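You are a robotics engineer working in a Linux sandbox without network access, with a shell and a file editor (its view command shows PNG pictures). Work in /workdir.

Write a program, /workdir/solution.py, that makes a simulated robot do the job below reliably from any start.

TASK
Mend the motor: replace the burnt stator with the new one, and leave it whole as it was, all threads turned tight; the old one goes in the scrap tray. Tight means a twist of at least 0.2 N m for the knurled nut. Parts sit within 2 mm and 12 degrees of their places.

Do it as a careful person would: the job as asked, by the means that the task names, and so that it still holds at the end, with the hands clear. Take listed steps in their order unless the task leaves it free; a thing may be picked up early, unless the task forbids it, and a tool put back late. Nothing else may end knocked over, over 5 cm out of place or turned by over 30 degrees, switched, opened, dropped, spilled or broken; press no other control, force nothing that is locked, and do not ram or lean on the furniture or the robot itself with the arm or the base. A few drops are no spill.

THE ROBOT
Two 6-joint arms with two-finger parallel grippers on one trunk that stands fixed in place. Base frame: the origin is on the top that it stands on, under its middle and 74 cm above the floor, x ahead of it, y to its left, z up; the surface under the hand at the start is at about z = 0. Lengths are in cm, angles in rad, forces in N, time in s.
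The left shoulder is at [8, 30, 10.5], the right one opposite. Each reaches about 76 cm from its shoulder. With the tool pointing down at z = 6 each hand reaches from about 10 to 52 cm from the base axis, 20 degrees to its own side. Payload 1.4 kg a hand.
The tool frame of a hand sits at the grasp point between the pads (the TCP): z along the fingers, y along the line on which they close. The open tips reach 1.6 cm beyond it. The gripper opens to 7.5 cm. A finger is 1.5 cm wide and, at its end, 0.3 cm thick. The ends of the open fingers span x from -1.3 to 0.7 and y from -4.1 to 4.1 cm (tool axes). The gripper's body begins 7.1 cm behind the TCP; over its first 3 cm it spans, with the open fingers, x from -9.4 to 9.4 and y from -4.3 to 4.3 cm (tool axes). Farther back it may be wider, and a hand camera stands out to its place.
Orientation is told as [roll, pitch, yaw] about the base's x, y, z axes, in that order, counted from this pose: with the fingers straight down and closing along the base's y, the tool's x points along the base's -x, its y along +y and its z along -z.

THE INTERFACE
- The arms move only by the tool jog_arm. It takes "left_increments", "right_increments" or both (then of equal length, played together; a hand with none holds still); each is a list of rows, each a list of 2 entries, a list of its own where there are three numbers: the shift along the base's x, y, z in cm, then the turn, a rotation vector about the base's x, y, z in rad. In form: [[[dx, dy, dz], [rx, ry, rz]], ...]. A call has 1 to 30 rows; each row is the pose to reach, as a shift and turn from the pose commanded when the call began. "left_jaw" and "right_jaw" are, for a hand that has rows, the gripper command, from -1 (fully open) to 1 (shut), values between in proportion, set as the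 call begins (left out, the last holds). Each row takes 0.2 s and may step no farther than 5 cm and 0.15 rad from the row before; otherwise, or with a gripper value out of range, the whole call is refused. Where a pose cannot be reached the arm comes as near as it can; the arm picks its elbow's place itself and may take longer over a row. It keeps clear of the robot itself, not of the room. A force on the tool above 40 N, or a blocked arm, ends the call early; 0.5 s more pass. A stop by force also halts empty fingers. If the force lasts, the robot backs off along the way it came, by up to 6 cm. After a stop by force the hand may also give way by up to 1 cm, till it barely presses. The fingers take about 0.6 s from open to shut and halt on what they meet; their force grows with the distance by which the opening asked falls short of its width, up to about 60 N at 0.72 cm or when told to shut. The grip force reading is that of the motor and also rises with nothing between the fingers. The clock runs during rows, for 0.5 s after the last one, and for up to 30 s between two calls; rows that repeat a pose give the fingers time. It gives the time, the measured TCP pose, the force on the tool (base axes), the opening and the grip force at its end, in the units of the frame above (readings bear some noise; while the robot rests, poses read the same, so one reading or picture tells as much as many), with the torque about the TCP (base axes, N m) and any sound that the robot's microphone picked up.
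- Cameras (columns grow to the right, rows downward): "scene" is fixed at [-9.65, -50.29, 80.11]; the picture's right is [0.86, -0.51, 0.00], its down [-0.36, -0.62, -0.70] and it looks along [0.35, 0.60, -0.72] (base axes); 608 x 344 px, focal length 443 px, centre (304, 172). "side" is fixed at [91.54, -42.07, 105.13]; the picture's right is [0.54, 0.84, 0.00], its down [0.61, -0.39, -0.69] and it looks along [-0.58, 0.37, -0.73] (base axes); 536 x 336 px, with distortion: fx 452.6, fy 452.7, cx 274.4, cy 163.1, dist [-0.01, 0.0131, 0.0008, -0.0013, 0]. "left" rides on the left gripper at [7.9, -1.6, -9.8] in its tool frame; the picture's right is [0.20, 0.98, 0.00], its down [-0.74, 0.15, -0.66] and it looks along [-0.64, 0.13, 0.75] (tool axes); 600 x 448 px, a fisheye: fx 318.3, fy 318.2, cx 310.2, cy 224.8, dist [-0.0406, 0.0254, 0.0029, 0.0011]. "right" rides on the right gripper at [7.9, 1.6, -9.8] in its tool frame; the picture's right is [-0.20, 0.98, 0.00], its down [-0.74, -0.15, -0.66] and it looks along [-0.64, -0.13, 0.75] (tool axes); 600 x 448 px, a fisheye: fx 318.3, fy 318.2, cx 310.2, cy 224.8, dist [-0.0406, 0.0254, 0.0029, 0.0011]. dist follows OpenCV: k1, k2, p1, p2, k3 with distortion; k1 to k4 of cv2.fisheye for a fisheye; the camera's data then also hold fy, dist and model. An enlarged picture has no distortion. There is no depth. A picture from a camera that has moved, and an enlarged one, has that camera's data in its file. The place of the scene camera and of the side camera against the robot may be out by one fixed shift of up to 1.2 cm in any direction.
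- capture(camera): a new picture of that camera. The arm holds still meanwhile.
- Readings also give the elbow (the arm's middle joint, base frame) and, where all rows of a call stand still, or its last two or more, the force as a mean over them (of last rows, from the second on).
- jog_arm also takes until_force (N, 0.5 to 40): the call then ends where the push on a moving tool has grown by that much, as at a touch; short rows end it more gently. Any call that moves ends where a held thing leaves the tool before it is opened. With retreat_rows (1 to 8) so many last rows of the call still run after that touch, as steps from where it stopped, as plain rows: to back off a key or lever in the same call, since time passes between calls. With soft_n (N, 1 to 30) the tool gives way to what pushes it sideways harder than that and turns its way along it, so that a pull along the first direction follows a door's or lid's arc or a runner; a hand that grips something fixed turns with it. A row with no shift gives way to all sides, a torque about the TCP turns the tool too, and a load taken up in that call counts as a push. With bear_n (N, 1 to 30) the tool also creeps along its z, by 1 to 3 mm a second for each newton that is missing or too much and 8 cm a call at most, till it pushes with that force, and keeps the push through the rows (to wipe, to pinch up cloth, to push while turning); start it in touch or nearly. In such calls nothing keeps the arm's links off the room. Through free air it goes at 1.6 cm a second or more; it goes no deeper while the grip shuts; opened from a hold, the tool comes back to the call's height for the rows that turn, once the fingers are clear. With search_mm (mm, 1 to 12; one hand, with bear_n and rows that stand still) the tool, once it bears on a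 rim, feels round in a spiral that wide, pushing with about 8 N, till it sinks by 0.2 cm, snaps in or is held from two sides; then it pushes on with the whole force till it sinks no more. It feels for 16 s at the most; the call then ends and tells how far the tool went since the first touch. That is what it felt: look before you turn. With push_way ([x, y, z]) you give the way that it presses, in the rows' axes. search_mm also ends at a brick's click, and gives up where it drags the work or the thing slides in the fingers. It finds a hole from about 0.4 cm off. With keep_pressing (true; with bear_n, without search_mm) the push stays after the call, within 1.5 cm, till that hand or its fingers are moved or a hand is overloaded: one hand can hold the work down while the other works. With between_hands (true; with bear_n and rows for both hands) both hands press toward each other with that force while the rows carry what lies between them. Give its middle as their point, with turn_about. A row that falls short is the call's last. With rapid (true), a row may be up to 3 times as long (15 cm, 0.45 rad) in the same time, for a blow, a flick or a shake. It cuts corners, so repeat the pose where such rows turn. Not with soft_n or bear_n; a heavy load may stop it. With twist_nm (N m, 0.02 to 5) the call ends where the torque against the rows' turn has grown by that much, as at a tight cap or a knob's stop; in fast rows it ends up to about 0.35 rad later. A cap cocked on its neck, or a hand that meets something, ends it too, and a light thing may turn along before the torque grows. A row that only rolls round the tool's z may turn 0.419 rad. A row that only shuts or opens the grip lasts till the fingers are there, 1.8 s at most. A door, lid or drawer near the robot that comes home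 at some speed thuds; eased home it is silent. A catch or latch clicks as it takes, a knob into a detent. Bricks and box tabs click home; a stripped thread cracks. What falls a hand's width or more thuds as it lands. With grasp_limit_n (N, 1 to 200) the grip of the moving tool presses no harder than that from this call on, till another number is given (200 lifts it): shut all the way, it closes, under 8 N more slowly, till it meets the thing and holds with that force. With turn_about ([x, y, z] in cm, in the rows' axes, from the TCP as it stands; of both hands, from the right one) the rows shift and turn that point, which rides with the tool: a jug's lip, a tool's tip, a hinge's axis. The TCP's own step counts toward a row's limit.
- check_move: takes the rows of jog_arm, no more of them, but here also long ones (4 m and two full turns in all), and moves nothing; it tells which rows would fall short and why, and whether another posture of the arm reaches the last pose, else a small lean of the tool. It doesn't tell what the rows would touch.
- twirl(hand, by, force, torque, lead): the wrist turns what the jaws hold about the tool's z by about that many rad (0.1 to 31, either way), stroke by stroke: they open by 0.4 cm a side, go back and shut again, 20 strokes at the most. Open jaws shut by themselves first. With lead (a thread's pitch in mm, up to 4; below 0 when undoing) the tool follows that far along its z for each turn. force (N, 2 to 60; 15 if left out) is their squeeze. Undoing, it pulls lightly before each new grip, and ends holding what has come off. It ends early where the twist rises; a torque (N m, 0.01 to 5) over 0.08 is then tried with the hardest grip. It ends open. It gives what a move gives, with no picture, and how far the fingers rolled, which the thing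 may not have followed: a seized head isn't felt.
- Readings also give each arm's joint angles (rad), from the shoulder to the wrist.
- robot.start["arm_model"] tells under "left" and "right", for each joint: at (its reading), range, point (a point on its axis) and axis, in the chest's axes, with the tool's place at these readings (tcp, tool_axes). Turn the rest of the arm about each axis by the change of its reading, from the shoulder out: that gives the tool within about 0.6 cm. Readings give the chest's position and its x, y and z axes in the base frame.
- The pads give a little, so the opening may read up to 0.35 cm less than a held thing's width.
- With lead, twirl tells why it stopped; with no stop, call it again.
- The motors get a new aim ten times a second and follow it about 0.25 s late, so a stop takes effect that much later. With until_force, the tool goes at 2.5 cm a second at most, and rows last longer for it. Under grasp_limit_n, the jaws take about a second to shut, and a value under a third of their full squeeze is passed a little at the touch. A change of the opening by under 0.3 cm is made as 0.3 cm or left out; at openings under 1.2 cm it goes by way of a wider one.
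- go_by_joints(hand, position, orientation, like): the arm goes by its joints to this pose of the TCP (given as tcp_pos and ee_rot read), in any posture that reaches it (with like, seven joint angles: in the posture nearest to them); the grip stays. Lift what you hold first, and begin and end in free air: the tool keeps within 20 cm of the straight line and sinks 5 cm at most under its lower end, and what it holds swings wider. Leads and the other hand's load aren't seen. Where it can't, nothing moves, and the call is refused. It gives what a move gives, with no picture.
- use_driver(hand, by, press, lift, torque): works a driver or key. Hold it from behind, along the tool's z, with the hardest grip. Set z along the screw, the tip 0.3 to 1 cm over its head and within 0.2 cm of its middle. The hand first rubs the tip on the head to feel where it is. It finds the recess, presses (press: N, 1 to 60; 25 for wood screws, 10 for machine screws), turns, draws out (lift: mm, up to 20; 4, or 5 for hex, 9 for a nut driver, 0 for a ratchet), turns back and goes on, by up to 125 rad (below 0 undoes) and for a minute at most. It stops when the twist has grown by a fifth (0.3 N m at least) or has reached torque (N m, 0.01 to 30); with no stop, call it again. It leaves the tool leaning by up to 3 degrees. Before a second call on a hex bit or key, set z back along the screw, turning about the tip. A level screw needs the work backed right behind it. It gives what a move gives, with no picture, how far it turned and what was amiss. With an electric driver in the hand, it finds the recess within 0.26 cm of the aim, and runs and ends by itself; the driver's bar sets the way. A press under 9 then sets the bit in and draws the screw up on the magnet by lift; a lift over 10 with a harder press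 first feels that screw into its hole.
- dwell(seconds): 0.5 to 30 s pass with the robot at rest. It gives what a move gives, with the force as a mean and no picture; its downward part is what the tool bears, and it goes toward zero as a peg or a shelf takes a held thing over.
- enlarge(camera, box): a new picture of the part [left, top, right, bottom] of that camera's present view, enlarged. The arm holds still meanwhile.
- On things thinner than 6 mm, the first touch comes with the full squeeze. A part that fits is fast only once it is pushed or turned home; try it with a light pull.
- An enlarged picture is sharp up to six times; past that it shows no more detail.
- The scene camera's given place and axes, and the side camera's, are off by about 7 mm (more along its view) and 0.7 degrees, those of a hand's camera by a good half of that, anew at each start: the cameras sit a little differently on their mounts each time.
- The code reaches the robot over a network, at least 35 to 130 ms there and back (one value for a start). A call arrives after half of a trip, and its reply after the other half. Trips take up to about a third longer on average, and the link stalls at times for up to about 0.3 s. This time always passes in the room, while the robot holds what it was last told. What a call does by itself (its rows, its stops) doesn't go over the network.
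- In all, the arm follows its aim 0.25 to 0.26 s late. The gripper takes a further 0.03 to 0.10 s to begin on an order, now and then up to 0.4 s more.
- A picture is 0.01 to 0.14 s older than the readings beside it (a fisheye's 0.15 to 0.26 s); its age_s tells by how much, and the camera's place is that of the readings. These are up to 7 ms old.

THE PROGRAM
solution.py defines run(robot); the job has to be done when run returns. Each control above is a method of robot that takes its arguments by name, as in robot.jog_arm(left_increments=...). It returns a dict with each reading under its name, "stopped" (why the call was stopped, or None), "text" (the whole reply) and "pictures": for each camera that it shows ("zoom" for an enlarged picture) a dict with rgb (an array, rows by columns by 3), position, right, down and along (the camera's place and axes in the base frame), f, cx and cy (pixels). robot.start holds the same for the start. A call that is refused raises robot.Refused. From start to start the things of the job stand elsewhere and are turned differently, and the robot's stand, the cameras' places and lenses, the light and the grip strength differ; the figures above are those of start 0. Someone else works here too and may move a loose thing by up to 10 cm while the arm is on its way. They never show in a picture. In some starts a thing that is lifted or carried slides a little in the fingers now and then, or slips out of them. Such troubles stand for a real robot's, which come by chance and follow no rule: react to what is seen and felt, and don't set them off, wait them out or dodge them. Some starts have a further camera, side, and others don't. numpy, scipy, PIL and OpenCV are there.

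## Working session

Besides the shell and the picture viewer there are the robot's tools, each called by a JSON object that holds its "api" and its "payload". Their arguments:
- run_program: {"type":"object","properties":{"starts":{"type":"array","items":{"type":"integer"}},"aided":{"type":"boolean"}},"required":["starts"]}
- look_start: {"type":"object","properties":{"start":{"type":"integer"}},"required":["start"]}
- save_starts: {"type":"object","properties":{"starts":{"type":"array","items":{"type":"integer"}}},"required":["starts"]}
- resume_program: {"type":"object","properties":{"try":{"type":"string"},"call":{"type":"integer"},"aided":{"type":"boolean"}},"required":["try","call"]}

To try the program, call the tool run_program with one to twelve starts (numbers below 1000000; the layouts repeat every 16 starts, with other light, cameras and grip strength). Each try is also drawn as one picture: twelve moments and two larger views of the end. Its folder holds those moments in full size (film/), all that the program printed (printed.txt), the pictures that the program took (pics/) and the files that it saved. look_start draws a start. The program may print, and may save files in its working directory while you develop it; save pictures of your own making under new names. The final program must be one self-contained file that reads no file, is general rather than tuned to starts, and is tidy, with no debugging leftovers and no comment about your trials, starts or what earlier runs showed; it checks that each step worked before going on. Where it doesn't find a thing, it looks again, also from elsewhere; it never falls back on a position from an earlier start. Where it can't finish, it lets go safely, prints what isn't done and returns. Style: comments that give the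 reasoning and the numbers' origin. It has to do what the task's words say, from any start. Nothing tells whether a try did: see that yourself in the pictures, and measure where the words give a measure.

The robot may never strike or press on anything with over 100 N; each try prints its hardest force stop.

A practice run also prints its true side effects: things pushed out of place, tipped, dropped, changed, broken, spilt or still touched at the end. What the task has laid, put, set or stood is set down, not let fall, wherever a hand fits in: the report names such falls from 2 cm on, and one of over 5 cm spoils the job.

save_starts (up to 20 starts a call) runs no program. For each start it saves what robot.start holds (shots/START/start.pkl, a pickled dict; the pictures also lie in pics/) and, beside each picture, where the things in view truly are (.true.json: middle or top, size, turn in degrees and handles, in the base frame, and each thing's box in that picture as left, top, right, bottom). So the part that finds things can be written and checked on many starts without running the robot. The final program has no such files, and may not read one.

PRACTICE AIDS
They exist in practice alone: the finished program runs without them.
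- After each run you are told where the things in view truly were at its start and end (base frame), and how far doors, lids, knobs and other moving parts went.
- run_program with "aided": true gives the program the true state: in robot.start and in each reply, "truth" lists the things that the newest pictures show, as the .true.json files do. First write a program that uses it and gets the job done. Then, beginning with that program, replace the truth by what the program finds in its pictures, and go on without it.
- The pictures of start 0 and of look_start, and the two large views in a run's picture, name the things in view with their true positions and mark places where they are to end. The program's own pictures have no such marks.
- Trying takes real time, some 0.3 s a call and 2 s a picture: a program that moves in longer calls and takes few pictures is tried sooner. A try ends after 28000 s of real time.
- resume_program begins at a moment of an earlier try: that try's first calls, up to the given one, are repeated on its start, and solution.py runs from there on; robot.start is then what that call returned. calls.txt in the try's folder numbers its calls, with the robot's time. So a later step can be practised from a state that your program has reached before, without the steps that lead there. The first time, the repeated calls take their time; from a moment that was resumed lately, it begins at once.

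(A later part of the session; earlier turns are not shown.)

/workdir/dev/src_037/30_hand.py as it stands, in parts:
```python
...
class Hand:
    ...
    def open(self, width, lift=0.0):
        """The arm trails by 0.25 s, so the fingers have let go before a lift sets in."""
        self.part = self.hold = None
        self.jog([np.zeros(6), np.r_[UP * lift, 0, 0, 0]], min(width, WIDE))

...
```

```bash
cd /workdir/dev; cat src/40_look.py
```

```text
# ---- Getting about, and finding things ----

class Station:
    """Two hands at a bench: moves them clear of everything and finds things with their cameras."""

    def __init__(self, robot):
        self.fitter, self.helper = self.hands = Hand(robot, "left"), Hand(robot, "right")
        self.nut, _, self.bell, _, self.burnt, self.new = parts = make_parts()
        self.bench = Bench(parts, [hand.base for hand in self.hands])
        self.busy = None  # only one hand at a time leaves its first lookout

    def lookout(self, hand, index, turn=0.0, radius=22):
        """High poses round the arm's base, from its own side (0) to the middle of the table (3)."""
        bearing = (0.7 - 0.55 * index) * np.sign(hand.base[1])
        return stance(hand.polar(bearing, radius, 19.8 - 0.2 * radius), bearing + turn, 0.1 + 0.01 * (radius - 22))

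    def rest(self):
        """Send the hand that is out back to its own side."""
        if self.busy:
            self.travel(self.busy, self.lookout(self.busy, 0))
        self.busy = None

    def height(self, hand, pose):
        """The fingertips' height for passing there. An empty hand stays above the shaft; a part is
        carried as low as is clear, just over the tray's rim or the bell, so that it cannot fall far."""
        part = hand.part
        if not part:
            return TRAVEL
        hang = pose(UP * FINGER)[2] - (pose @ hand.hold)(part.body())[:, 2].min()
        spare = max(1.2, 0.55 * part.height)  # it may slide in the fingers by half of its height
        if apart(pose(UP * FINGER), self.bench.motor.p) > 2:
            for z in hang + TRAY[2] + 1.5, hang + self.bell.height + 1.5:
                if self.bench.clearance(at_height(pose, z), hand.opening, part, hand.hold) > spare:
                    return z
        return max(TRAVEL, TIP + hang + spare)

    def rise(self, hand):
        """Straight up to the travelling height; slowly, as a held part may be on the shaft."""
        top = at_height(hand.pose, self.height(hand, hand.pose))
        for _ in range(8):
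            if hand.pose.p[2] > top.p[2] - 0.35:
                return
            hand.follow([top], step=0.6 if hand.part else 1.5)
        if hand.pose.p[2] < top.p[2] - 1:
            raise Trouble("the %s hand does not come up" % hand.side)

    def route(self, hand, goal):
        """Poses a row apart that swing round the arm's base to the goal."""
        def polar(pose):
            tips = pose(UP * FINGER)
            return np.r_[hand.bearing(tips), apart(tips, hand.base), max(tips[2], TRAVEL),
                         wrap(pose.yaw - hand.bearing(tips)), rotvec(spin(-pose.yaw) @ pose.R @ DOWN)]

        def posed(v):
            R = spin(v[0] + v[3]) @ rot(v[4:]) @ DOWN
            return Pose(R, hand.polar(*v[:3]) - R[:, 2] * FINGER)

        def eased(v, radius=99):
            # Only an outward lean of the usual size is within reach all the way.
            return np.r_[v[0], min(v[1], radius), v[2:5], np.clip(v[5], -PITCHES[-1], -0.1), v[6]]

        a, b = polar(hand.pose), eased(polar(goal))
        # The leaflet is all that stands this high: the arm draws in as far as it takes to pass it.
        for radius in (99, 34, 30, 26, 22):
            corners = [a, eased(a, radius), eased(b, radius), b]
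            path = [posed(a)]
            for u, v in zip(corners, corners[1:]):
                d = np.abs(v - u)
                rows = int(np.ceil(max(np.hypot(d[0] * max(u[1], v[1]), d[1]) / 2.8, d[2] / 2.8,
                                       (d[0] + d[3] + d[4:].sum()) / 0.13)))
                path += map(posed, np.linspace(u, v, rows + 1)[1:])
            if not self.bench.motor:
                break
            room = [self.bench.clearance(pose, hand.opening, hand.part, hand.hold) for pose in path]
            if min(room) > min(1.5, room[0], room[-1]) - 0.2:
                break
        if not hand.part:
            return path
        # The arm follows a row or two late, so it is sent up that much early and down that much late.
        heights = [self.height(hand, pose) for pose in path]
        return [at_height(pose, max(heights[max(i - 2, 0):i + 3])) for i, pose in enumerate(path)]

    def travel(self, hand, goal, opening=None):
        """Rise, and go to above the goal."""
        if self.busy is not hand:
            self.rest()
        self.busy = hand
        self.rise(hand)
        path = self.route(hand, goal)
        # Two more rows at the end let the arm come to rest, as a picture is 0.2 s older than its readings.
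        stopped = hand.follow(path + 2 * path[-1:], opening=opening)
        if stopped or hand.settle(path[-1], 0.5, 3) > 1.5:
            raise Trouble("the %s hand does not get to where it should: %s" % (hand.side, stopped))

    def looking_round(self, hands, near):
        """Take the hands from lookout to lookout. Each is the one that shows most of the table that
        has not been seen well yet, above all near a point."""
        bench, X = self.bench, GRID[::15, ::15].reshape(-1, 3)
        X = X[(np.min([apart(X, hand.base) for hand in self.hands], axis=0) < 54) & (lookup(bench.from_leaflet, X) > 0)]
        doubt, posts = 0.02 + np.exp(-apart(X, near) / 7), []
        for hand, index, turn, radius in product(hands, range(4), (0, -1.125, 1.125), (22, 32)):
            pose = self.lookout(hand, index, turn, radius)
            if hand.slack(radius, 14, turn, PITCHES[0]) > 0.05 and bench.clearance(pose, WIDE) > 2:
                camera = pose @ hand.mount.inv
                shown = hand.lens.colours(camera.inv(X)[None])[0, :, 0]
                shown *= ~behind(bench.motor.inv(X), bench.motor.inv(camera.p), 3.5, 0, 9)
                # Parts show well up to 30 cm away, and hardly at 50.
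                posts.append((hand, pose, shown * np.clip((50 - np.linalg.norm(X - camera.p, axis=1)) / 20, 0, 1)))
        for _ in range(min(len(posts), 16)):
            gains = [doubt @ shown * (1.3 if hand is self.busy else 1) for hand, _, shown in posts]
            hand, pose, shown = posts.pop(np.argmax(gains))
            self.travel(hand, pose, WIDE)
            yield hand
            doubt *= 1 - 0.8 * shown

    def survey(self, hand, indices):
        """Pictures from these lookouts; the camera is calibrated at the first one that allows it."""
        views = []
        for index in indices:
            self.travel(hand, self.lookout(hand, index), WIDE)
            if hand.mount is hand.told:
                hand.calibrate()
            views.append(hand.picture())
        if hand.mount is hand.told:
            raise Trouble("the %s camera does not show its fingers" % hand.side)
        return views

    def chart(self, hand, views):
        """Enter pictures in the map, now that the arm's error is known."""
        for view in views:
            view.pose = hand.true(view.read) @ hand.mount.inv
            self.bench.add(view)

    def motor_in(self, views):
        """Place the motor where the fitter's readings have it, and learn that arm's error."""
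        hand, sightings = self.fitter, []
        # The map tells the plate's turn to within the arm's error, and hardly which side is the longer.
        turns = [quarter + d for quarter in (0, np.pi / 2) for d in np.arange(-0.12, 0.121, 0.04)]
        for view in views:
            view.pose = view.read @ hand.mount.inv
            for score, place in [c for c in plates_in(view) if apart(c[1].p, hand.base) < 46][:2]:
                T, agreement = match(view, motor_outline, [view.pose.inv @ place @ Pose(spin(t)) for t in turns],
                                     2.0, (3, 0.15, 0.15), about_one(0.06, 0.03))
                note("motor?", place.p, score, agreement)  #D
                if agreement > SURE + 0.05:
                    sightings.append((score + agreement, view, T))
        if not sightings:
            return False
        sightings.sort(key=lambda s: -s[0])
        first = sightings[0][1].pose @ sightings[0][2]
        # The plate looks the same turned by half; its x axis is taken to point away from the robot.
        away = first.yaw + np.pi * (np.cos(first.yaw - heading(first.p)) < 0)
        pairs = []
        for _, view, T in sightings:
            seen = view.pose @ T
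            if apart(seen.p, first.p) < 5 and abs(np.sin(seen.yaw - away)) < 0.15:
                pairs.append((view, (T @ Pose(spin(np.pi * (np.cos(seen.yaw - away) < 0)))).inv @ hand.mount))
        # The readings' places (good to 0.25 cm) and yaws (0.04 rad) both tell how the plate is turned.
        read = np.array([view.read.p for view, _ in pairs]) @ [1, 1j, 0]
        seen = np.array([tool.p for _, tool in pairs]) @ [1, 1j, 0]
        yaw = np.angle(np.vdot(seen - seen.mean(), read - read.mean()) / 0.25 ** 2
                       + sum(np.exp(1j * (view.read.yaw - tool.yaw)) for view, tool in pairs) / 0.04 ** 2)
        middle = read.mean() - np.exp(1j * yaw) * seen.mean()
        self.bench.motor = Pose(spin(yaw), [middle.real, middle.imag, 0])
        hand.learn(pairs[0][0], self.bench.motor @ pairs[0][1] @ hand.mount.inv)
        note("motor", self.bench.motor.p, np.degrees(yaw), hand.error[:3], np.degrees(hand.error[3:]))  #D
        return True

    def sight(self, hand, first=False):
        """Learn the arm's present error from the motor's plate; good to about 0.3 mm from above it."""
        motor = self.bench.motor
        view = hand.picture(motor(UP * 3), 15) if apart(hand.pose.p, motor.p) > 16 else hand.picture()
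        # Spread, turns, distances and doubts: a near search and a wider one, or one as wide as the arm may err.
        searches = [(0.8, [0], [1], (0.5, 0.02, 0.02)),
                    (2.0, [-0.03, 0, 0.03], about_one(0.04, 0.02), (1, 0.04, 0.04))]
        if first:
            searches = [(6.0, np.arange(-0.12, 0.121, 0.04), about_one(0.1, 0.025), (3, 0.12, 0.12))]
        for spread, turns, scales, sigma in searches:
            T, agreement = match(view, motor_outline if first else plate_outline,
                                 [view.pose.inv @ motor @ Pose(spin(t)) for t in turns], spread, sigma, scales)
            before = hand.pose.to(motor @ T.inv @ hand.mount)  #D
            note("  sight", agreement, before[:3], np.degrees(before[3:]))  #D
            if agreement > SURE + 0.05:
                hand.learn(view, motor @ T.inv)
                return True
        return False

    def look(self, hand, part, spread):
        """Measure a part that stands within spread (cm) of its place; on the shaft, only its height is open."""
        place = part.place
        view = hand.picture(place(UP * part.height / 2), 1.4 * part.radius + spread + 0.3)
        if self.bench.on_motor(place):
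            heights = np.arange(max(part.seat, place.p[2] - spread), max(part.seat, place.p[2]) + spread, 0.15)
            guesses = [view.pose.inv @ Pose(place.R, self.bench.motor(UP * z)) for z in heights]
            T, agreement = part.find(view, guesses, 0.3, (np.array([0.07, 0.07, 0.5]), 0.02, 0.2),
                                     shaft=TIP - place.p[2])
        else:
            guess = view.pose.inv @ place.raised(self.bench.level(place.p) - place.p[2])
            T, agreement = part.find(view, [guess], spread, (np.array([spread, spread, 0.4]), 0.02, 0.2),
                                     about_one(0.5 * spread / np.linalg.norm(guess.p), 0.02))
        seen = view.pose @ T
        note("  look", part.name, agreement, seen.p, np.degrees([seen.yaw, seen.lean]), truth(part))  #D
        if agreement > SURE and seen.lean < 0.12:
            part.place = seen.upright()
            return True
        return False

    def spot(self, hand, part, last):
        """Search the hand's present view for a part; those nearest to its last place count a little more."""
        part.place, view = None, hand.picture()
        search = self.bench.lumps if isinstance(part, Fallen) else parts_in
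        found = [(score - 0.005 * apart(place.p, last.p), place)
                 for z in (0, PLATE[2]) for score, place in search(view, part, z)
                 if self.bench.could_stand(place) and np.linalg.norm(place.p - view.pose.p) < 50]
        for _, place in sorted(found, key=lambda c: -c[0])[:4]:
            part.place = Pose(last.R, place.p)
            if self.look(hand, part, 1.2) and self.bench.could_stand(part.place):
                return True
            part.place = None
        return False

    def look_on_shaft(self, part, R):
        """Look from up to three sides whether a part is on the shaft, at its seat or above."""
        hand, motor = self.fitter, self.bench.motor
        for turn in (0, 0.7, -0.7):
            self.travel(hand, stance(motor.p, hand.bearing(motor.p) + turn), WIDE)
            self.sight(hand)
            for z in np.arange(part.seat, TIP, 2.4):
                part.place = Pose(R, motor(UP * z))
                if self.look(hand, part, 1.3):
                    return True
        part.place = None
        return False

    def seek(self, part):
        """Find a part whose place is not known, or which is not there any more."""
        motor = self.bench.motor
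        last, part.place = part.place or motor, None
        note("SEEK", part.name, last.p)  #D
        self.rise(self.busy)
        if self.spot(self.busy, part, last):
            return
        if part.seat and last is not motor and apart(last.p, motor.p) < 2 and self.look_on_shaft(part, last.R):
            return
        if not any(self.spot(hand, part, last) for hand in self.looking_round(self.hands, last.p)):
            part.place = last
            raise Missing("the %s is not to be found" % part.name)

    def find_tray(self, hands, views=()):
        """Take the best view of the tray: of these, or of new ones until one shows all of it."""
        found = [candidate for view in views for candidate in trays_in(view)]
        lookouts = self.looking_round(hands, self.bench.tray.p if self.bench.tray else np.array([30, 0]))
        for count in range(12):
            score, place = max(found, key=lambda c: c[0], default=(0, None))
            note("tray", score, place and place.p, truth("scrap tray"))  #D
            # A whole rim scores about 0.9; the longer it takes, the more of it may be hidden.
            if score > max(0.8 - 0.05 * count, 0.55):
                self.bench.tray = place
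                return
            found += trays_in(next(lookouts, self.busy).picture())
        raise Trouble("the scrap tray is not to be found")

    def find_motor(self):
        """The hand that sees the motor within its reach becomes the fitter. Gives its pictures."""
        for self.fitter, self.helper in self.hands, self.hands[::-1]:
            views = []
            for indices in range(4), (3.5, 2.5, 1.5, 0.5):
                views += self.survey(self.fitter, indices)
                if self.motor_in(views):
                    return views
        raise Trouble("the motor is not to be found")

    def get_bearings(self):
        """Find the motor, both arms' errors, the bare table, the tray and the new stator."""
        for hand in self.hands:
            # The hands may begin beside the motor's top: first up, then back to the robot.
            hand.follow([hand.pose.moved(np.array([-1, 0, 3, 0, 0, 0])), self.lookout(hand, 0)], opening=WIDE)
        views = self.find_motor()
        self.chart(self.fitter, views)
        hand, motor = self.helper, self.bench.motor
        for part in self.bench.parts:
            part.home = motor @ Pose(spin(np.pi), UP * part.seat)
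            part.place = None if part is self.new else part.home
        views = self.survey(hand, range(4))
        for index in (3, 2, 3.5, 1):
            post = self.lookout(hand, index)
            turn = np.clip(wrap(heading(motor.p - post.p) - post.yaw), -1.3, 1.3)
            self.travel(hand, self.lookout(hand, index, turn))
            if self.sight(hand, first=True):
                break
        else:
            raise Trouble("the %s hand does not see the motor" % hand.side)
        self.chart(hand, views)
        self.find_tray(self.hands, views)
        self.seek(self.new)
```

```bash
cd /workdir/dev; cat src/50_handle.py; cat build.py lint.py sm.sh
```

```text
# ---- Picking up, carrying and setting down ----

# The hand is turned by so many twelfths against the part, which puts the pads on a stator's flats.
Grip = namedtuple("Grip", "hand twelfths pitch")
SQUEEZE = 35  # N; all parts are of metal


def tool_pose(part, place, grip):
    """Where the tool has to be to hold a part that stands at a place."""
    # A fingertip is 1.2 cm wide: leaning more, its lower corner would touch what the part stands on.
    lift = 0.6 * (abs(np.sin(grip.pitch)) - np.sin(PITCHES[0]))
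    return place @ stance(UP * (part.grip + lift), grip.twelfths * np.pi / 6, grip.pitch)


def all_grips(part, hands, pitches=PITCHES):
    return [Grip(hand, k, pitch) for hand in hands for k in part.twelfths for pitch in pitches]


def or_any(wanted, part, hands):
    """Wanted grips with their efforts, and all others at the price of setting the part down once more."""
    return {**dict.fromkeys(all_grips(part, hands), 5), **wanted}


def all_ways_round(p):
    return [Pose(spin(k * np.pi / 6), p) for k in range(12)]


def jaws_for(part):
    """An opening with 1 cm to spare on each side."""
    return min(2 * part.radius + 2, WIDE)


class Handler(Station):
    """Moves parts between the motor, the table and the tray."""

    def effort(self, part, place, grip):
        """How awkward it is to hold a part there, and straight above; infinite where it can't be done."""
        hand = grip.hand
        turn = wrap(place.yaw + grip.twelfths * np.pi / 6 - hand.bearing(place.p))
        radius = apart(place.p, hand.base)
        if abs(turn) > 1.85 or radius > 58:  # plainly beyond the wrist's range or the arm's length
            return np.inf
        slack = min(hand.slack(round(radius), z, round(turn * 8) / 8, grip.pitch)
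                    for z in (round(place.p[2] + part.grip), TRAVEL))
        room = self.bench.clearance(tool_pose(part, place, grip), jaws_for(part), part) if slack > 0.05 else -1
        # The hand's shape is drawn 2 to 3 mm too large; that is used only where nothing else will do.
        if room < -0.25:
            return np.inf
        # Turning and leaning cost little, joints near their ends more, and under 5 mm of room most.
        return (0.25 * turn ** 2 + 3 * abs(grip.pitch - PITCHES[0])
                + 4 * max(0, 0.25 - slack) + 0.6 * max(0, 2.5 - room) + 15 * max(0, 0.5 - room))

    def best_grip(self, part, wanted, tried):
        """The grip with the least effort, where the part stands and where it is to go. Each try makes
        a grip dearer, since glare or a hidden edge may spoil just the view from there."""
        efforts = {grip: self.effort(part, part.place, grip) + then + 0.7 * tried[grip] ** 2
                   for grip, then in or_any(wanted, part, self.hands).items()}
        best = min(efforts, key=efforts.get)
        if efforts[best] == np.inf:
            raise Trouble("the %s lies where no hand gets at it" % part.name)
        tried[best] += 1
        return best

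    def motor_grips(self, part):
        """The grips with which a part can be put in its place, with their efforts."""
        grips = all_grips(part, [self.fitter], PITCHES[:1])
        efforts = {grip: self.effort(part, part.home, grip) for grip in grips}
        return {grip: effort for grip, effort in efforts.items() if effort < np.inf}

    def inspect(self, hand):
        """Measure how the held part sits in the fingers: as before, or else slid down or swivelled."""
        part, pads = hand.part, Pose(None, UP * 1.1)
        meant = tool_pose(part, Pose(), hand.grip).inv
        others = [pads @ Pose(rot([0, swivel, 0])) @ pads.inv @ meant @ Pose(None, -UP * slide)
                  for swivel in (0, -0.15, 0.15, -0.3, 0.3, -0.5, 0.5) for slide in np.arange(-0.4, part.height, 0.4)]
        place = hand.pose @ hand.hold
        shaft = (TIP - place.p[2]) * self.bench.on_motor(place)
        for holds, margin, spread in ([hand.hold], 0.9, 0.4), (others, 0.9 + 0.5 * part.height, 0.7):
            view = hand.picture((hand.pose @ holds[0])(UP * part.height / 2), 1.25 * part.radius + margin)
            T, agreement = part.find(view, [hand.mount @ hold for hold in holds], spread, (0.5, 0.06, 0.1),
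                                     about_one(0.02, 0.01) if len(holds) == 1 else [1], shaft)
            d = hand.hold.to(hand.mount.inv @ T)  #D
            note("  inspect", part.name, agreement, d[:3], np.degrees(d[3:]), (view.pose @ T).p, truth(part))  #D
            if agreement > SURE:
                hand.hold = hand.mount.inv @ T
                return True
        return False

    def well_held(self, hand):
        """Whether the part sits so nearly as it was meant to that the arm can make up for the rest.
        If it is not seen, it is taken to hang low."""
        part, meant = hand.part, tool_pose(hand.part, Pose(), hand.grip).inv
        if not self.inspect(hand):
            hand.hold = meant @ Pose(None, UP * (part.grip - part.height))
        off = hand.hold.to(meant)
        return np.linalg.norm(off[:3]) < 0.45 and np.linalg.norm(off[3:]) < 0.15

    def pick(self, part, grip):
        """Take a part and lift it; False if it does not stand as it was thought to."""
        hand, planned = grip.hand, part.place
        note("PICK", part.name, hand.side, grip[1:], planned.p)  #D
        self.travel(hand, tool_pose(part, planned, grip), jaws_for(part))
        # It is looked at from the travelling height, and again from just above it.
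        for spread, above, within in (1.6, part.height - part.grip + 1.2, 0.25), (0.8, 0.3, 0.15):
            if self.bench.on_motor(planned):
                self.sight(hand)
            if not self.look(hand, part, spread):
                self.seek(part)
                return False
            if apart(part.place.p, planned.p) > 1.5 or abs(wrap(part.place.yaw - planned.yaw)) > 0.2:
                return False
            goal = tool_pose(part, part.place, grip).raised(above)
            hand.follow([Pose(goal.R, np.r_[goal.p[:2], hand.pose.p[2]]), goal], step=1.5)
            hand.settle(goal, within)
        # Fingertips that rest on the bell's rim set it rattling, which shakes the collar off the
        # shaft. So they draw in for the last 3 mm, and end over the spokes, which lie deeper.
        goal = tool_pose(part, part.place, grip)
        hand.follow([goal], opening=2 * part.radius + 0.7)
        hand.settle(goal, 0.1)
        if not hand.shut(part, SQUEEZE):
            hand.open(jaws_for(part))
            return False
        hand.part, hand.grip, hand.hold, part.place = part, grip, hand.pose.inv @ part.place, None
        self.rise(hand)
        return True

    def lower(self, hand, depth, press):
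        """Go down by depth, unless the arm stays behind its command by press (cm; about 12 N each)
        before. Gives how far it has stayed behind."""
        free, floor = hand.lag[2], hand.pose.p[2] - depth
        while hand.pose.p[2] > floor + 0.05 and free - hand.lag[2] < press:
            if hand.shift(-UP * np.clip(hand.pose.p[2] - floor, 0.15, 0.6 * press)):
                break
        return free - hand.lag[2]

    def let_go(self, hand, pressed):
        """Take the push off, open, and note where the part stands."""
        part = hand.part
        hand.shift(UP * max(pressed - 0.15, 0))
        part.place = (hand.pose @ hand.hold).upright()
        hand.open(jaws_for(part) - 0.4, lift=0.4)
        hand.shift(UP * (part.height + 1.1), 1.0)

    def over(self, hand, place):
        """The tool's pose, as its grip has it, with the held part's lowest point on a place."""
        R = tool_pose(hand.part, place, hand.grip).R
        body = (Pose(R) @ hand.hold)(hand.part.body())
        return Pose(R, place.p - np.r_[body[:, :2].mean(0), body[:, 2].min()])

    def set_down(self, hand, place, fit_for_it):
        """Stand the held part at a place, if a last look from above finds that fit for it."""
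        part = hand.part
        note("SET", part.name, hand.side, place.p)  #D
        self.travel(hand, self.over(hand, place))
        self.well_held(hand)
        if not fit_for_it(hand.picture(), apart(GRID, place.p) < part.radius + 1.5):
            return False
        # Away from the motor the arm's height is known to 5 mm; the last of the way is felt.
        goal = self.over(hand, place)
        hand.follow([goal.raised(2.2)], step=2.0)
        hand.follow([goal.raised(1.0)], step=0.6)
        pressed = self.lower(hand, hand.pose(UP * FINGER)[2] - place.p[2] + 0.9, 0.4)
        # An early touch is friction, or else the part has slid down in the fingers.
        if hand.pose.p[2] > goal.p[2] + 0.6:
            pressed += self.lower(hand, hand.pose(UP * FINGER)[2] - place.p[2] + 0.9, 0.4)
        note("  down", hand.pose.p[2] - goal.p[2], pressed)  #D
        if pressed < 0.35:
            return False
        self.let_go(hand, pressed)
        if not self.look(hand, part, 1.0):
            self.seek(part)
        return True

    def park(self, hand, wanted):
        """Stand the held part on the table where it can be taken again with one of the wanted grips."""
        bench, part, grip, takers = self.bench, hand.part, hand.grip, {g.hand for g in wanted}
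        wanted = or_any(wanted, part, takers)

        def bare(view, cells):
            """Whether hardly any of these cells shows a colour that is not the table's."""
            return table_marks(view)[2][cells].mean() < 0.04

        for _ in range(10):
            spots = bench.spots(part)
            # Best near the motor and in the middle of the reach, but off the strip both hands share.
            costs = sum(((apart(spots, h.base) - 30) / 14) ** 2 for h in takers | {hand})
            costs += 0.04 * apart(spots, bench.motor.p) + 1.5 * (apart(spots, self.helper.base) < 48)
            # A hand gets no nearer than 14 cm to an arm's base, 10 to the robot's pole and 4 to the
            # leaflet, so places within another 10 cm of these are poor ones.
            costs += sum(0.5 * np.maximum(24 - apart(spots, h.base), 0) for h in self.hands)
            costs += 0.3 * np.maximum(20 - apart(spots, [0, 0]), 0)
            costs += 0.1 * np.maximum(14 - lookup(bench.from_leaflet, spots), 0)
            least, best = np.inf, None
            for i in np.argsort(costs):
                if costs[i] >= least:
                    break
                for place in all_ways_round(spots[i]):
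                    cost = costs[i] + self.effort(part, place, grip)
                    for g, then in wanted.items():
                        if cost + then < least and cost + then + self.effort(part, place, g) < least:
                            least, best = cost + then + self.effort(part, place, g), place
            if best is None:
                break
            if self.set_down(hand, best, bare):
                return
            bench.cover(best.p, 3)
        raise Trouble("there is no room for the " + part.name)

    def fetch(self, part, wanted):
        """Get a part into a hand with one of the wanted grips, by way of the table if need be."""
        tried = Counter()
        for _ in range(12):
            grip = self.best_grip(part, wanted, tried)
            if self.pick(part, grip):
                if grip in wanted and self.well_held(grip.hand):
                    return grip.hand
                self.park(grip.hand, wanted)
        raise Trouble("no good hold on the " + part.name)

    def stand_up(self, part):
        """Find a part that has fallen over and stand it on the table. One that lies on its side is
        turned from the hand's steepest lean to the opposite one; it settles by itself from there."""
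        fallen = Fallen(part)
        fallen.place, part.place = part.place, None
        next(self.looking_round(self.hands, fallen.place.p))  # the search begins where it was lost
        self.seek(fallen)
        tried = Counter()
        for _ in range(10):
            steep = {Grip(hand, 0, STEEP): 0 for hand in self.hands if fallen.lying()}
            hand, _, _ = grip = self.best_grip(fallen, steep, tried)
            if not self.pick(fallen, grip):
                continue
            if steep and grip not in steep:
                self.park(hand, steep)
                continue
            hand.part, hand.hold = part, hand.hold @ fallen.tilt
            hand.grip = Grip(hand, 0, -STEEP) if steep else grip
            return self.park(hand, dict.fromkeys(all_grips(part, [hand]), 0))
        raise Trouble("the %s does not get on its feet again" % part.name)
"""build.py dev [run_dir left] | final"""
import sys,glob,re,base64,py_compile
src=''.join(open(f).read() for f in sorted(glob.glob('/workdir/dev/src/*.py')))
if sys.argv[1]=='final':
    src=''.join(l for l in src.splitlines(True) if not l.rstrip().endswith('#D'))
else:
    src+=open('/workdir/dev/dbg2.py').read()
    import os
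    if os.environ.get('EXP'): src+=open('/workdir/dev/'+os.environ['EXP']+'.py').read()
    if len(sys.argv)>2:
        import zlib,pickle
        blob=open(f'/workdir/runs/{sys.argv[2]}/state{sys.argv[3]}.pk','rb').read()
        src+=f'\nRESUME=({int(sys.argv[3])},{base64.b85encode(blob)!r})\n'
        print('resume at call',pickle.loads(zlib.decompress(blob))['calls'])
open('/workdir/solution.py','w').write(src);py_compile.compile('/workdir/solution.py',doraise=True);print(len(src.splitlines()),'lines')
import ast,re,sys,builtins,collections
src=open('/workdir/solution.py').read();t=ast.parse(src)
for i,l in enumerate(src.splitlines(),1):
    if len(l)>120 or l.rstrip()!=l: print('long',i,len(l))
words=collections.Counter(re.findall(r'[A-Za-z_]\w*',src))
defined=set(dir(builtins))
for n in ast.walk(t):
    if isinstance(n,(ast.FunctionDef,ast.ClassDef)):
        defined.add(n.name)
        if words[n.name]<2 and not n.name.startswith('__'): print('unused def',n.name)
    if isinstance(n,ast.arg): defined.add(n.arg)
    if isinstance(n,ast.Name) and isinstance(n.ctx,ast.Store): defined.add(n.id)
    if isinstance(n,ast.alias):
        defined.add(n.asname or n.name)
        if words[n.asname or n.name]<2: print('unused import',n.name)
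    if isinstance(n,ast.ExceptHandler) and n.name: defined.add(n.name)
loads={n.attr for n in ast.walk(t) if isinstance(n,ast.Attribute) and isinstance(n.ctx,ast.Load)}
print('attrs never read',{n.attr for n in ast.walk(t) if isinstance(n,ast.Attribute) and isinstance(n.ctx,ast.Store)}-loads)
for n in ast.walk(t):
    if isinstance(n,ast.Name) and n.id not in defined: print('undefined',n.id,n.lineno)
    if isinstance(n,ast.FunctionDef):
        st={m.id for m in ast.walk(n) if isinstance(m,ast.Name) and isinstance(m.ctx,ast.Store)}|{a.arg for a in n.args.args}
        ld={m.id for m in ast.walk(n) if isinstance(m,ast.Name) and isinstance(m.ctx,ast.Load)}
        if st-ld-{'_','self'}: print('unused in',n.name,st-ld-{'_','self'})
print('no doc:',[n.name for n in ast.walk(t) if isinstance(n,(ast.FunctionDef,ast.ClassDef)) and not ast.get_docstring(n) and len(n.body)>2 and not n.name.startswith('__')])
#!/bin/bash
# sm.sh RUN : short summary of each start
for d in /workdir/runs/$1_start*; do echo "== $(basename $d) $(cat $d/printed.txt | cut -c1-150)"; grep -E "SLIPPED|SEEK|FAILED|STRAIN|heard|Error" $d/log.txt | sed 's/  */ /g; s/\[("left joints.*heard/heard/' | grep -v "^\[2[0-9] .*SEEK new" | cut -c1-130; done
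```

```bash
cd /workdir; ls runs | tail -50 | tr '\n' ' '; echo; cat dev/dbg2.py; for r in 037_start286 036_start277 037_start285 037_start287; do echo == $r; grep -E "TWIST|STRAIN|AHEAD|BELL TURN" runs/$r/log.txt | tail -14 | sed 's/  */ /g' | cut -c1-200; done
```

```text
032_start248 033_start248 034_start244 034_start248 034_start250 034_start259 034_start260 034_start261 035_start244 035_start262 035_start263 035_start264 035_start265 035_start266 035_start267 035_start268 035_start269 035_start270 035_start271 035_start272 036_start264 036_start266 036_start273 036_start274 036_start275 036_start276 036_start277 036_start278 036_start279 036_start280 036_start281 036_start282 037_start266 037_start277 037_start283 037_start284 037_start285 037_start286 037_start287 037_start288 037_start289 037_start290 037_start291 037_start292 038_start293 038_start294 038_start295 038_start297 038_start301 038_start303 


import pickle as _pk, time as _time, os as _os
np.set_printoptions(suppress=True,linewidth=200,precision=2)
_S={'truth':[],'calls':0,'clock':0,'pic':0}
def note(*a):
    with open('log.txt','a') as f: print(f"[{_S['calls']} {_S['clock']:.0f}s]",*[f'{x:.2f}' if isinstance(x,float) else x for x in a],file=f)
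def truth(part):
    name=getattr(part,'name',part)
    for t in _S['truth']:
        if name in t['name'] and 'centre' in t: return f"| true {t['centre'][:2]} z{t['centre'][2]-getattr(part,'height',0)/2:.2f} y{t['yaw']} t{t['tilt']}"
    return ''
def jog_note(h,rows,o):
    r=h.reply;s=h.side;P=h.pose
    extra=[(k,v) for k,v in r.items() if not k.startswith(('left','right','chest','stopped')) and k not in('clock','stopped','text','pictures','truth')]
    note('      jog',s[0],len(rows),np.array(rows[-1][:3]),'tips',P(UP*FINGER),'yaw',round(np.degrees(P.yaw)),'lag',h.lag,'F',r[s+'_force'],'T',r[s+'_wrist_torque'],'o',r[s+'_opening'],r['stopped'] or '',extra or '')
class Spy:
    def __init__(self,robot):
        self.robot=robot;self.start=robot.start;self.Refused=robot.Refused
        if RESUME: self.start=_blob()['start']
        s=self.start;_S['start']={k:v for k,v in s.items() if k not in('pictures','truth','text')}
        _S['start']['pictures']={c:dict(s['pictures'][c],rgb=np.zeros_like(s['pictures'][c]['rgb'])) for c in('left','right')}
    def __getattr__(self,name):
        def call(**k):
            r=getattr(self.robot,name)(**k);_S['calls']+=1;_S['clock']=r.get('clock',_S['clock'])
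            if r.get('pictures'): _S['truth']=r.get('truth',[])
            return r
        return call
def _state(job):
    H=[{k:(v if k!='part' else v and v.name) for k,v in vars(h).items() if k in('mount','told','error','lag','hold','part','points','axes','at','limits','home','base')} for h in job.hands]
    b=job.bench;pose=lambda P:P and (P.R,P.p)
    for h in H:
        for k in('mount','told','hold','home'): h[k]=pose(h[k])
    return dict(H=H,busy=job.busy and job.busy.side,parts=[(pose(p.place),pose(p.home)) for p in b.parts],motor=pose(b.motor),tray=pose(b.tray),calls=_S['calls'],
        maps={k:getattr(b,k).astype(np.float16 if k in('free','from_leaflet') else bool) for k in('bare','white','free','from_leaflet')},start=_S['start'])
def dev_save(job,left):
    import zlib
    open(f'state{left}.pk','wb').write(zlib.compress(_pk.dumps(_state(job))));note('SAVED',left)
RESUME=None
def _blob():
    import zlib,base64
    return _pk.loads(zlib.decompress(base64.b85decode(RESUME[1])))
def _record(cls):
    inner=cls.find
    def find(self,view,guesses,*a,**k):
        out=inner(self,view,guesses,*a,**k)
        if (type(self) is Stator)==(cls is Stator):
            with open('finds.pk','ab') as f: _pk.dump(dict(call=_S['calls'],name=self.name,guesses=[(g.R,g.p) for g in guesses],a=a,k=k,T=(out[0].R,out[0].p),agreement=out[1],pose=(view.pose.R,view.pose.p),truth=truth(self)),f)
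        return out
    cls.find=find
_record(Part);_record(Stator)
def dev_steps(job,steps):
    if not RESUME: return steps
    left=RESUME[0];s=_blob();pose=lambda t:t and Pose(*t);b=job.bench
    for h,d in zip(job.hands,s['H']):
        for k,v in d.items(): setattr(h,k,pose(v) if k in('mount','told','hold','home') else v)
    job.busy={'left':job.hands[0],'right':job.hands[1]}.get(s['busy']);b.motor,b.tray=pose(s['motor']),pose(s['tray'])
    for p,(a,c) in zip(b.parts,s['parts']): p.place,p.home=pose(a),pose(c)
    for k,v in s['maps'].items(): setattr(b,k,v.astype(np.float32) if v.dtype!=bool else v)
    _S['calls']=s['calls']
    r=job.hands[0].robot.dwell(seconds=0.5)
    for h in job.hands: h.take(r)
    return steps[len(steps)-left:]


def dev_yaws():
    return ' '.join(f"{t['name'].split()[-1][:4]}{t['yaw']:.0f}"+(f"z{t['centre'][2]}" if 'nut' in t['name'] else '') for t in _S['truth'] if t['name'].split()[-1] in('nut','collar','bell','spacer') and 'yaw' in t)
== 037_start286
[684 806s] TWIST False 0 0.47
[693 823s] TWIST False 0 0.41
[701 839s] TWIST False 0 0.35
[710 856s] TWIST False 0 0.25
[718 872s] TWIST False 0 0.20
[728 890s] TWIST False 0 0.16
[737 907s] TWIST False 0 0.12
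[765 940s] STRAIN 0.00 0.19 0.26 0.21 0.25 0.25 0.28 0.34 0.23 0.31 0.31
[765 940s] TWIST True 0.34 -0.00
[791 969s] STRAIN 0.00 0.15 0.33 0.32 0.37 0.26 0.34 0.25 0.35 0.27 0.38
[791 969s] TWIST True 0.38 -0.04
[798 974s] AHEAD 4.20 spac-102 bell-85 coll-110 nut42z9.8
[825 1000s] STRAIN 0.00 0.23 0.26 0.24 0.22 0.22 0.30 0.33 0.36 0.42 0.40 0.42 0.47 0.48
[834 1007s] AHEAD -3.22 spac-110 bell-94 coll-120 nut31z9.8
== 036_start277
[755 882s] TWIST False 0 0.22
[763 892s] AHEAD 13.11 spac-90 bell-76 coll-90 nut99z10.0
[764 898s] TWIST False 0 0.17
[772 908s] AHEAD 13.32 spac-90 bell-76 coll-90 nut-86z9.9
[773 914s] TWIST False 0 0.03
[783 925s] AHEAD 12.69 spac-90 bell-76 coll-90 nut90z9.8
[804 949s] STRAIN 0.00 0.10 0.25 0.27 0.29 0.29 0.30 0.29 0.32 0.34 0.24
[804 949s] TWIST True 0.34 0.02
[813 957s] AHEAD 1.31 spac-96 bell-85 coll-101 nut35z9.8
[832 978s] STRAIN 0.00 0.14 0.28 0.36 0.20 0.35 0.24 0.30 0.35 0.28 0.36
[832 978s] TWIST True 0.36 -0.01
[839 983s] AHEAD -3.29 spac-103 bell-93 coll-110 nut24z9.8
[856 999s] STRAIN 0.00 0.24 0.38 0.39 0.35 0.44 0.33 0.34 0.32
[863 1004s] AHEAD -9.53 spac-108 bell-99 coll-118 nut16z9.8
== 037_start285
[710 818s] TWIST False 0 0.18
[718 834s] TWIST False 0 0.16
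[727 850s] TWIST False 0 0.07
[754 883s] STRAIN 0.00 0.23 0.31 0.38 0.28 0.41 0.30 0.38 0.28 0.33 0.32
[754 883s] TWIST True 0.41 0.03
[764 890s] AHEAD 16.22 spac-92 bell-72 coll-95 nut67z9.8
[804 928s] STRAIN 0.00 0.19 0.28 0.21 0.14 0.25 0.28 0.36 0.41 0.47 0.53 0.55 0.44 0.43 0.44 0.45 0.41 0.42 0.33 0.31 0.27
[812 935s] AHEAD 12.43 spac-95 bell-78 coll-103 nut59z9.8
[848 972s] STRAIN 0.00 0.22 0.37 0.39 0.35 0.34 0.29 0.27 0.17 0.23 0.29 0.33 0.47 0.50 0.61 0.49 0.55 0.49 0.60 0.50
[858 980s] AHEAD 7.94 spac-98 bell-82 coll-109 nut52z9.8
[891 1010s] STRAIN 0.00 0.32 0.50 0.54 0.48 0.47 0.44 0.38 0.24 0.33 0.27 0.23 0.17 0.23 0.36 0.40 0.50
[900 1017s] AHEAD 3.87 spac-99 bell-85 coll-113 nut48z9.8
[927 1042s] STRAIN 0.00 0.25 0.43 0.46 0.54 0.52 0.47 0.52 0.50 0.41 0.38 0.34 0.27 0.23
[934 1047s] AHEAD 0.43 spac-101 bell-88 coll-116 nut45z9.8
== 037_start287
[753 845s] TWIST False 0 0.23
[762 861s] TWIST False 0 0.16
[769 876s] TWIST False 0 0.09
[794 906s] STRAIN 0.00 0.14 0.27 0.27 0.34 0.28 0.38 0.25 0.41 0.33 0.41
[794 906s] TWIST True 0.41 0.04
[804 914s] AHEAD 16.67 spac-92 bell-75 coll-95 nut79z9.8
[845 950s] STRAIN 0.00 0.22 0.42 0.44 0.42 0.39 0.40 0.35 0.43 0.26 0.22 0.16 0.21 0.25 0.35 0.49 0.50 0.51 0.54 0.46 0.50
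[853 957s] AHEAD 10.79 spac-95 bell-81 coll-103 nut70z9.8
[890 990s] STRAIN 0.00 0.21 0.32 0.35 0.46 0.53 0.53 0.52 0.49 0.46 0.44 0.38 0.35 0.27 0.25 0.22 0.20 0.26 0.38
[898 996s] AHEAD 6.58 spac-97 bell-84 coll-108 nut65z9.8
[929 1024s] STRAIN 0.00 0.17 0.15 0.18 0.29 0.31 0.43 0.49 0.53 0.54 0.49 0.46 0.42 0.40 0.34 0.34
[936 1029s] AHEAD 4.24 spac-99 bell-87 coll-112 nut61z9.8
[961 1054s] STRAIN 0.00 0.20 0.24 0.24 0.08 0.23 0.27 0.38 0.47 0.52 0.61 0.49 0.57 0.51
[969 1060s] AHEAD -0.03 spac-101 bell-90 coll-116 nut57z9.8
```

```bash
cd /workdir; cat dev/exp_thread.py; cat dev/tn.py; ls runs/037_start286 | tr '\n' ' '
```

```text
_old=dev_steps
def _t(n): return [t for t in _S['truth'] if n in t['name']][0]
def dev_steps(job,steps):
    steps=_old(job,steps);hand=lambda:job.fitter;_S['odd']=[t for t in job.hands[0].robot.start['truth'] if 'new' in t['name']][0]['yaw']<0
    def nz(): return _t('nut')['centre'][2]
    def ny(): return _t('nut')['yaw']
    def to_contact():
        h=hand();job.start_nut(job.nut)
        while True:
            job.grip_nut(1)
            if nz()<9.95: break
            job.turn_nut(-(2 if nz()>10.05 else 1)*job.swing());h.open(jaws_for(job.nut))
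        k=0
        while nz()>9.85:
            job.turn_nut(-0.1);h.picture();k+=1
            if k%24==0: h.open(jaws_for(job.nut));job.grip_nut(1)
        return ny()-0+3
    def bare():
        h=hand();y0=to_contact();job.turn_nut(0.5);h.open(jaws_for(job.nut));job.grip_nut(1);h.shut(job.nut,60)
        for sign,n in(-1,60),(1,36):
            out=[];high=0
            for k in range(n):
                job.turn_nut(sign*0.05);t=h.twist();h.picture();out.append(f'{np.degrees(wrap(np.radians(y0-ny()))):.0f}:{abs(t)*100:.0f}')
                high+=t>0.55
                if high>=2: break
            note('EXP bare',sign,' '.join(out))
        h.open(5)
    def long():
        h=hand();y0=to_contact();b0=_t('bell')['yaw'];h.open(jaws_for(job.nut));out=[]
        for rnd in range(16):
            job.grip_nut(1);t=job.strain(FIRM,22);h.open(jaws_for(job.nut));h.picture()
            out.append(f"{(y0-ny())%360:.0f}/{b0-_t('bell')['yaw']:.0f}:{t*100:.0f}")
        note('EXP long',' '.join(out))
    def choose():
        if _S['odd']:
            bare()
        else:
            job.persist(job.put_on_bell,job.bench.parts[1]);long()
    return steps[:-3]+[('exp',choose)]
from lib import *
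import multiprocessing as mp
def one(d):
    m=re.findall(r'[-\d.]+',d['truth'])
    if not m: return
    t=np.array(list(map(float,m[:3])));W=d['pose']@d['T'];p=PARTS[d['name']]
    if apart(W.p,t)>1.5 or abs(W.p[2]-t[2])>0.7: return
    v=view_of(d);T=d['T']
    o=(p.keyed_outline if hasattr(p,'keyed_outline') else p.outline)
    coarse=v.shrunk(50*T.p[2]/v.f[0]);a=fit(coarse,p.unhidden(o,d['k'].get('shaft',d['a'][3] if len(d['a'])>3 else 0)),T,lambda P:T.to(P)/0.02,(2,))[1]
    if a<0.65: return
    top=v.colours(T(arc(p.colour[0],p.height-0.1)[0])[None])[0]
    hub=v.colours(T(arc(1.0,p.height-0.1)[0])[None])[0]
    z={'bell':3.95}.get(d['name'],p.height*0.6)
    side=v.colours(T(arc(p.radius,z,20,heading(T.inv.p),0.7)[0])[None])[0]
    return dict(name=d['name'],run=d['run'],call=d['call'],a=a,top=top,side=side,hub=hub)
if __name__=='__main__':
    runs=[os.path.basename(r) for a in sys.argv[1:] for r in sorted(glob.glob('/workdir/runs/'+a))]
    F=[d for r in runs for d in finds(r) if d['name'] in PARTS]
    cv2.setNumThreads(1)
    with mp.Pool(2) as p: R=[r for r in p.map(one,F,20) if r]
    pickle.dump(R,open('tints.pkl','wb'));print(len(F),len(R))
calls.txt film film.png finds.pk log.txt pics printed.txt solution.py state0.pk state1.pk state10.pk state11.pk state12.pk state13.pk state14.pk state2.pk state3.pk state4.pk state5.pk state6.pk state7.pk state8.pk state9.pk 
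```

```bash
cd /workdir; python3 - <<'E'
import glob,re
for d in sorted(glob.glob('runs/03[4-7]_start*')):
    L=[l for l in open(d+'/log.txt') if re.search('TWIST True|STRAIN|AHEAD|BELL TURN|TWIST False 0\.',l)]
    out=[]
    for l in L:
        w=l.split('] ',1)[1].split()
        if w[0]=='STRAIN': out.append('%.2f/%d'%(max(map(float,w[1:])),len(w)-2))
        elif w[0]=='AHEAD': out.append('A%.0f'%float(w[1]))
        elif w[0]=='BELL': out.append('B%.0f'%float(w[2]))
        else: out.append('|')
    s=' '.join(out)
    s=re.sub(r'(A-?\d+ )+(A-?\d+ 0)',r'\2',s)
    print(d[5:],s[:150])
E
```

```text
034_start244 A18 0.41/10 | A11 0.45/20 A-5 0.55/20 A-15
034_start248 A19 0.47/10 | A15 0.65/20 A8 0.65/20 A4 0.64/20 A-2
034_start250 A22 0.47/10 | A18 0.51/20 A13 0.52/20 A8 0.60/20 A4 0.52/20 A1
034_start259 A19 0.41/10 | A13 0.57/20 A7 0.61/20 A2
034_start260 A20 0.48/10 | A16 0.55/20 A12 0.59/20 A6 0.61/20 A3 0.65/20 A-2
034_start261 A18 0.45/10 | A15 0.57/20 A10 0.62/20 A-1
035_start244 A17 0.42/10 | A15 0.56/20 A8 0.55/16 A3 0.58/13 A1 0.56/12 A-0
035_start262 A18 0.49/10 | A16 0.61/20 A7 0.62/16 A1 0.51/11 A-1
035_start263 A20 0.48/10 | A13 0.58/20 A7 0.64/15 A3 0.55/12 A3 0.50/12 A-0
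035_start264 
035_start265 A16 0.43/10 | A13 0.59/19 A7 0.65/15 A1 0.65/11 A-0
035_start266 
035_start267 A16 0.34/10 | A13 0.44/10 | A13 0.55/20 A6 0.63/15 A4 0.60/13 A1 0.52/11 A-1
035_start268 A15 0.49/10 | A11 0.59/18 A8 0.55/16 A3 0.65/13 A-0
035_start269 A18 0.44/10 | A14 0.52/20 A11 0.51/18 A6 0.60/15 A2 0.53/12 A1 0.40/11 A0 0.45/11 A-0
035_start270 A18 0.47/10 | A14 0.61/20 A9 0.60/17 A3 0.59/12 A0 0.66/11 A-3
035_start271 A16 0.38/10 | A13 0.53/20 A8 0.52/16 A6 0.52/14 A2 0.50/12 A0 0.50/11 A-1
035_start272 A17 0.51/10 | A13 0.68/20 A5 0.63/14 A3 0.59/13 A1 0.51/11 A-1
036_start264 A19 0.45/10 | A13 0.64/20 A5 0.63/14 A2 0.55/12 A1 0.55/11 A-3
036_start266 A17 0.44/10 | A16 0.54/20 A9 0.51/17 A5 0.52/14 A4 0.53/13 A1 0.46/11 A-1
036_start273 A15 0.10/10 | A14 0.41/10 | A10 0.59/18 A6 0.57/15 A2 0.52/12 A-1
036_start274 A17 0.37/3 | A15 0.58/20 A8 0.56/16 A4 0.60/13 A-1
036_start275 A16 0.46/10 | A12 0.60/19 A4 0.58/13 A2 0.59/12 A0 0.50/11 A0 0.53/11 A-2
036_start276 A17 0.45/10 | A15 0.61/20 A9 0.55/17 A5 0.57/14 A0 0.64/11 A1 0.62/11 A-1
036_start277 A13 0.34/10 | A1 0.36/10 | A-3 0.44/8 A-10
036_start278 A14 0.42/10 | A12 0.61/19 A6 0.66/15 A2 0.61/12 A-1
036_start279 A26 0.44/10 | A13 0.57/20 A9 0.58/17 A3 0.59/13 A-1
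036_start280 A15 0.40/10 | A10 0.64/17 A3 0.59/13 A-1
036_start281 A15 0.45/10 | A13 0.60/19 A5 0.63/14 A2 0.61/12 A-0
036_start282 A18 0.42/10 | A12 0.55/19 A8 0.54/16 A6 0.61/15 A2 0.54/12 A-2
037_start266 B-1 0.40/10 | A17 0.56/20 A12 0.51/19 A10 0.55/18 A7 0.56/15 A3 0.53/13 A3 0.56/13 A-1
037_start277 B-0 0.43/10 | A16 0.62/20 A8 0.72/16 A5 0.72/14 A0
037_start283 B-1 0.39/10 | A15 0.54/20 A7 0.56/15 A3 0.47/12 A2
037_start284 B-3 0.43/10 | A17 0.63/20 A9 0.54/17 A4 0.65/14 A-1
037_start285 B0 0.41/10 | A16 0.55/20 A12 0.61/19 A8 0.54/16 A4 0.54/13 A0
037_start286 B-1 0.34/10 | 0.38/10 | A4 0.48/13 A-3
037_start287 B0 0.41/10 | A17 0.54/20 A11 0.53/18 A7 0.54/15 A4 0.61/13 A-0
037_start288 B-0 0.42/10 | A17 0.64/20 A9 0.65/17 A5 0.56/14 A-1
037_start289 B-0 0.48/10 | A16 0.58/20 A11 0.65/18 A6 0.60/15 A4 0.63/13 A-1
037_start290 B-2 0.44/10 | A18 0.56/20 A11 0.59/18 A7 0.57/15 A6 0.60/14 A1
037_start291 B-1 0.54/10 | A18 0.59/20 A11 0.59/18 A6 0.64/15 A3 0.62/12 A-1
037_start292 B-1 0.41/10 | A18 0.57/20 A11 0.57/18 A8 0.60/16 A3 0.61/12 A2 0.61/12 A-0<stdin>:3: SyntaxWarning: invalid escape sequence '\.'
```

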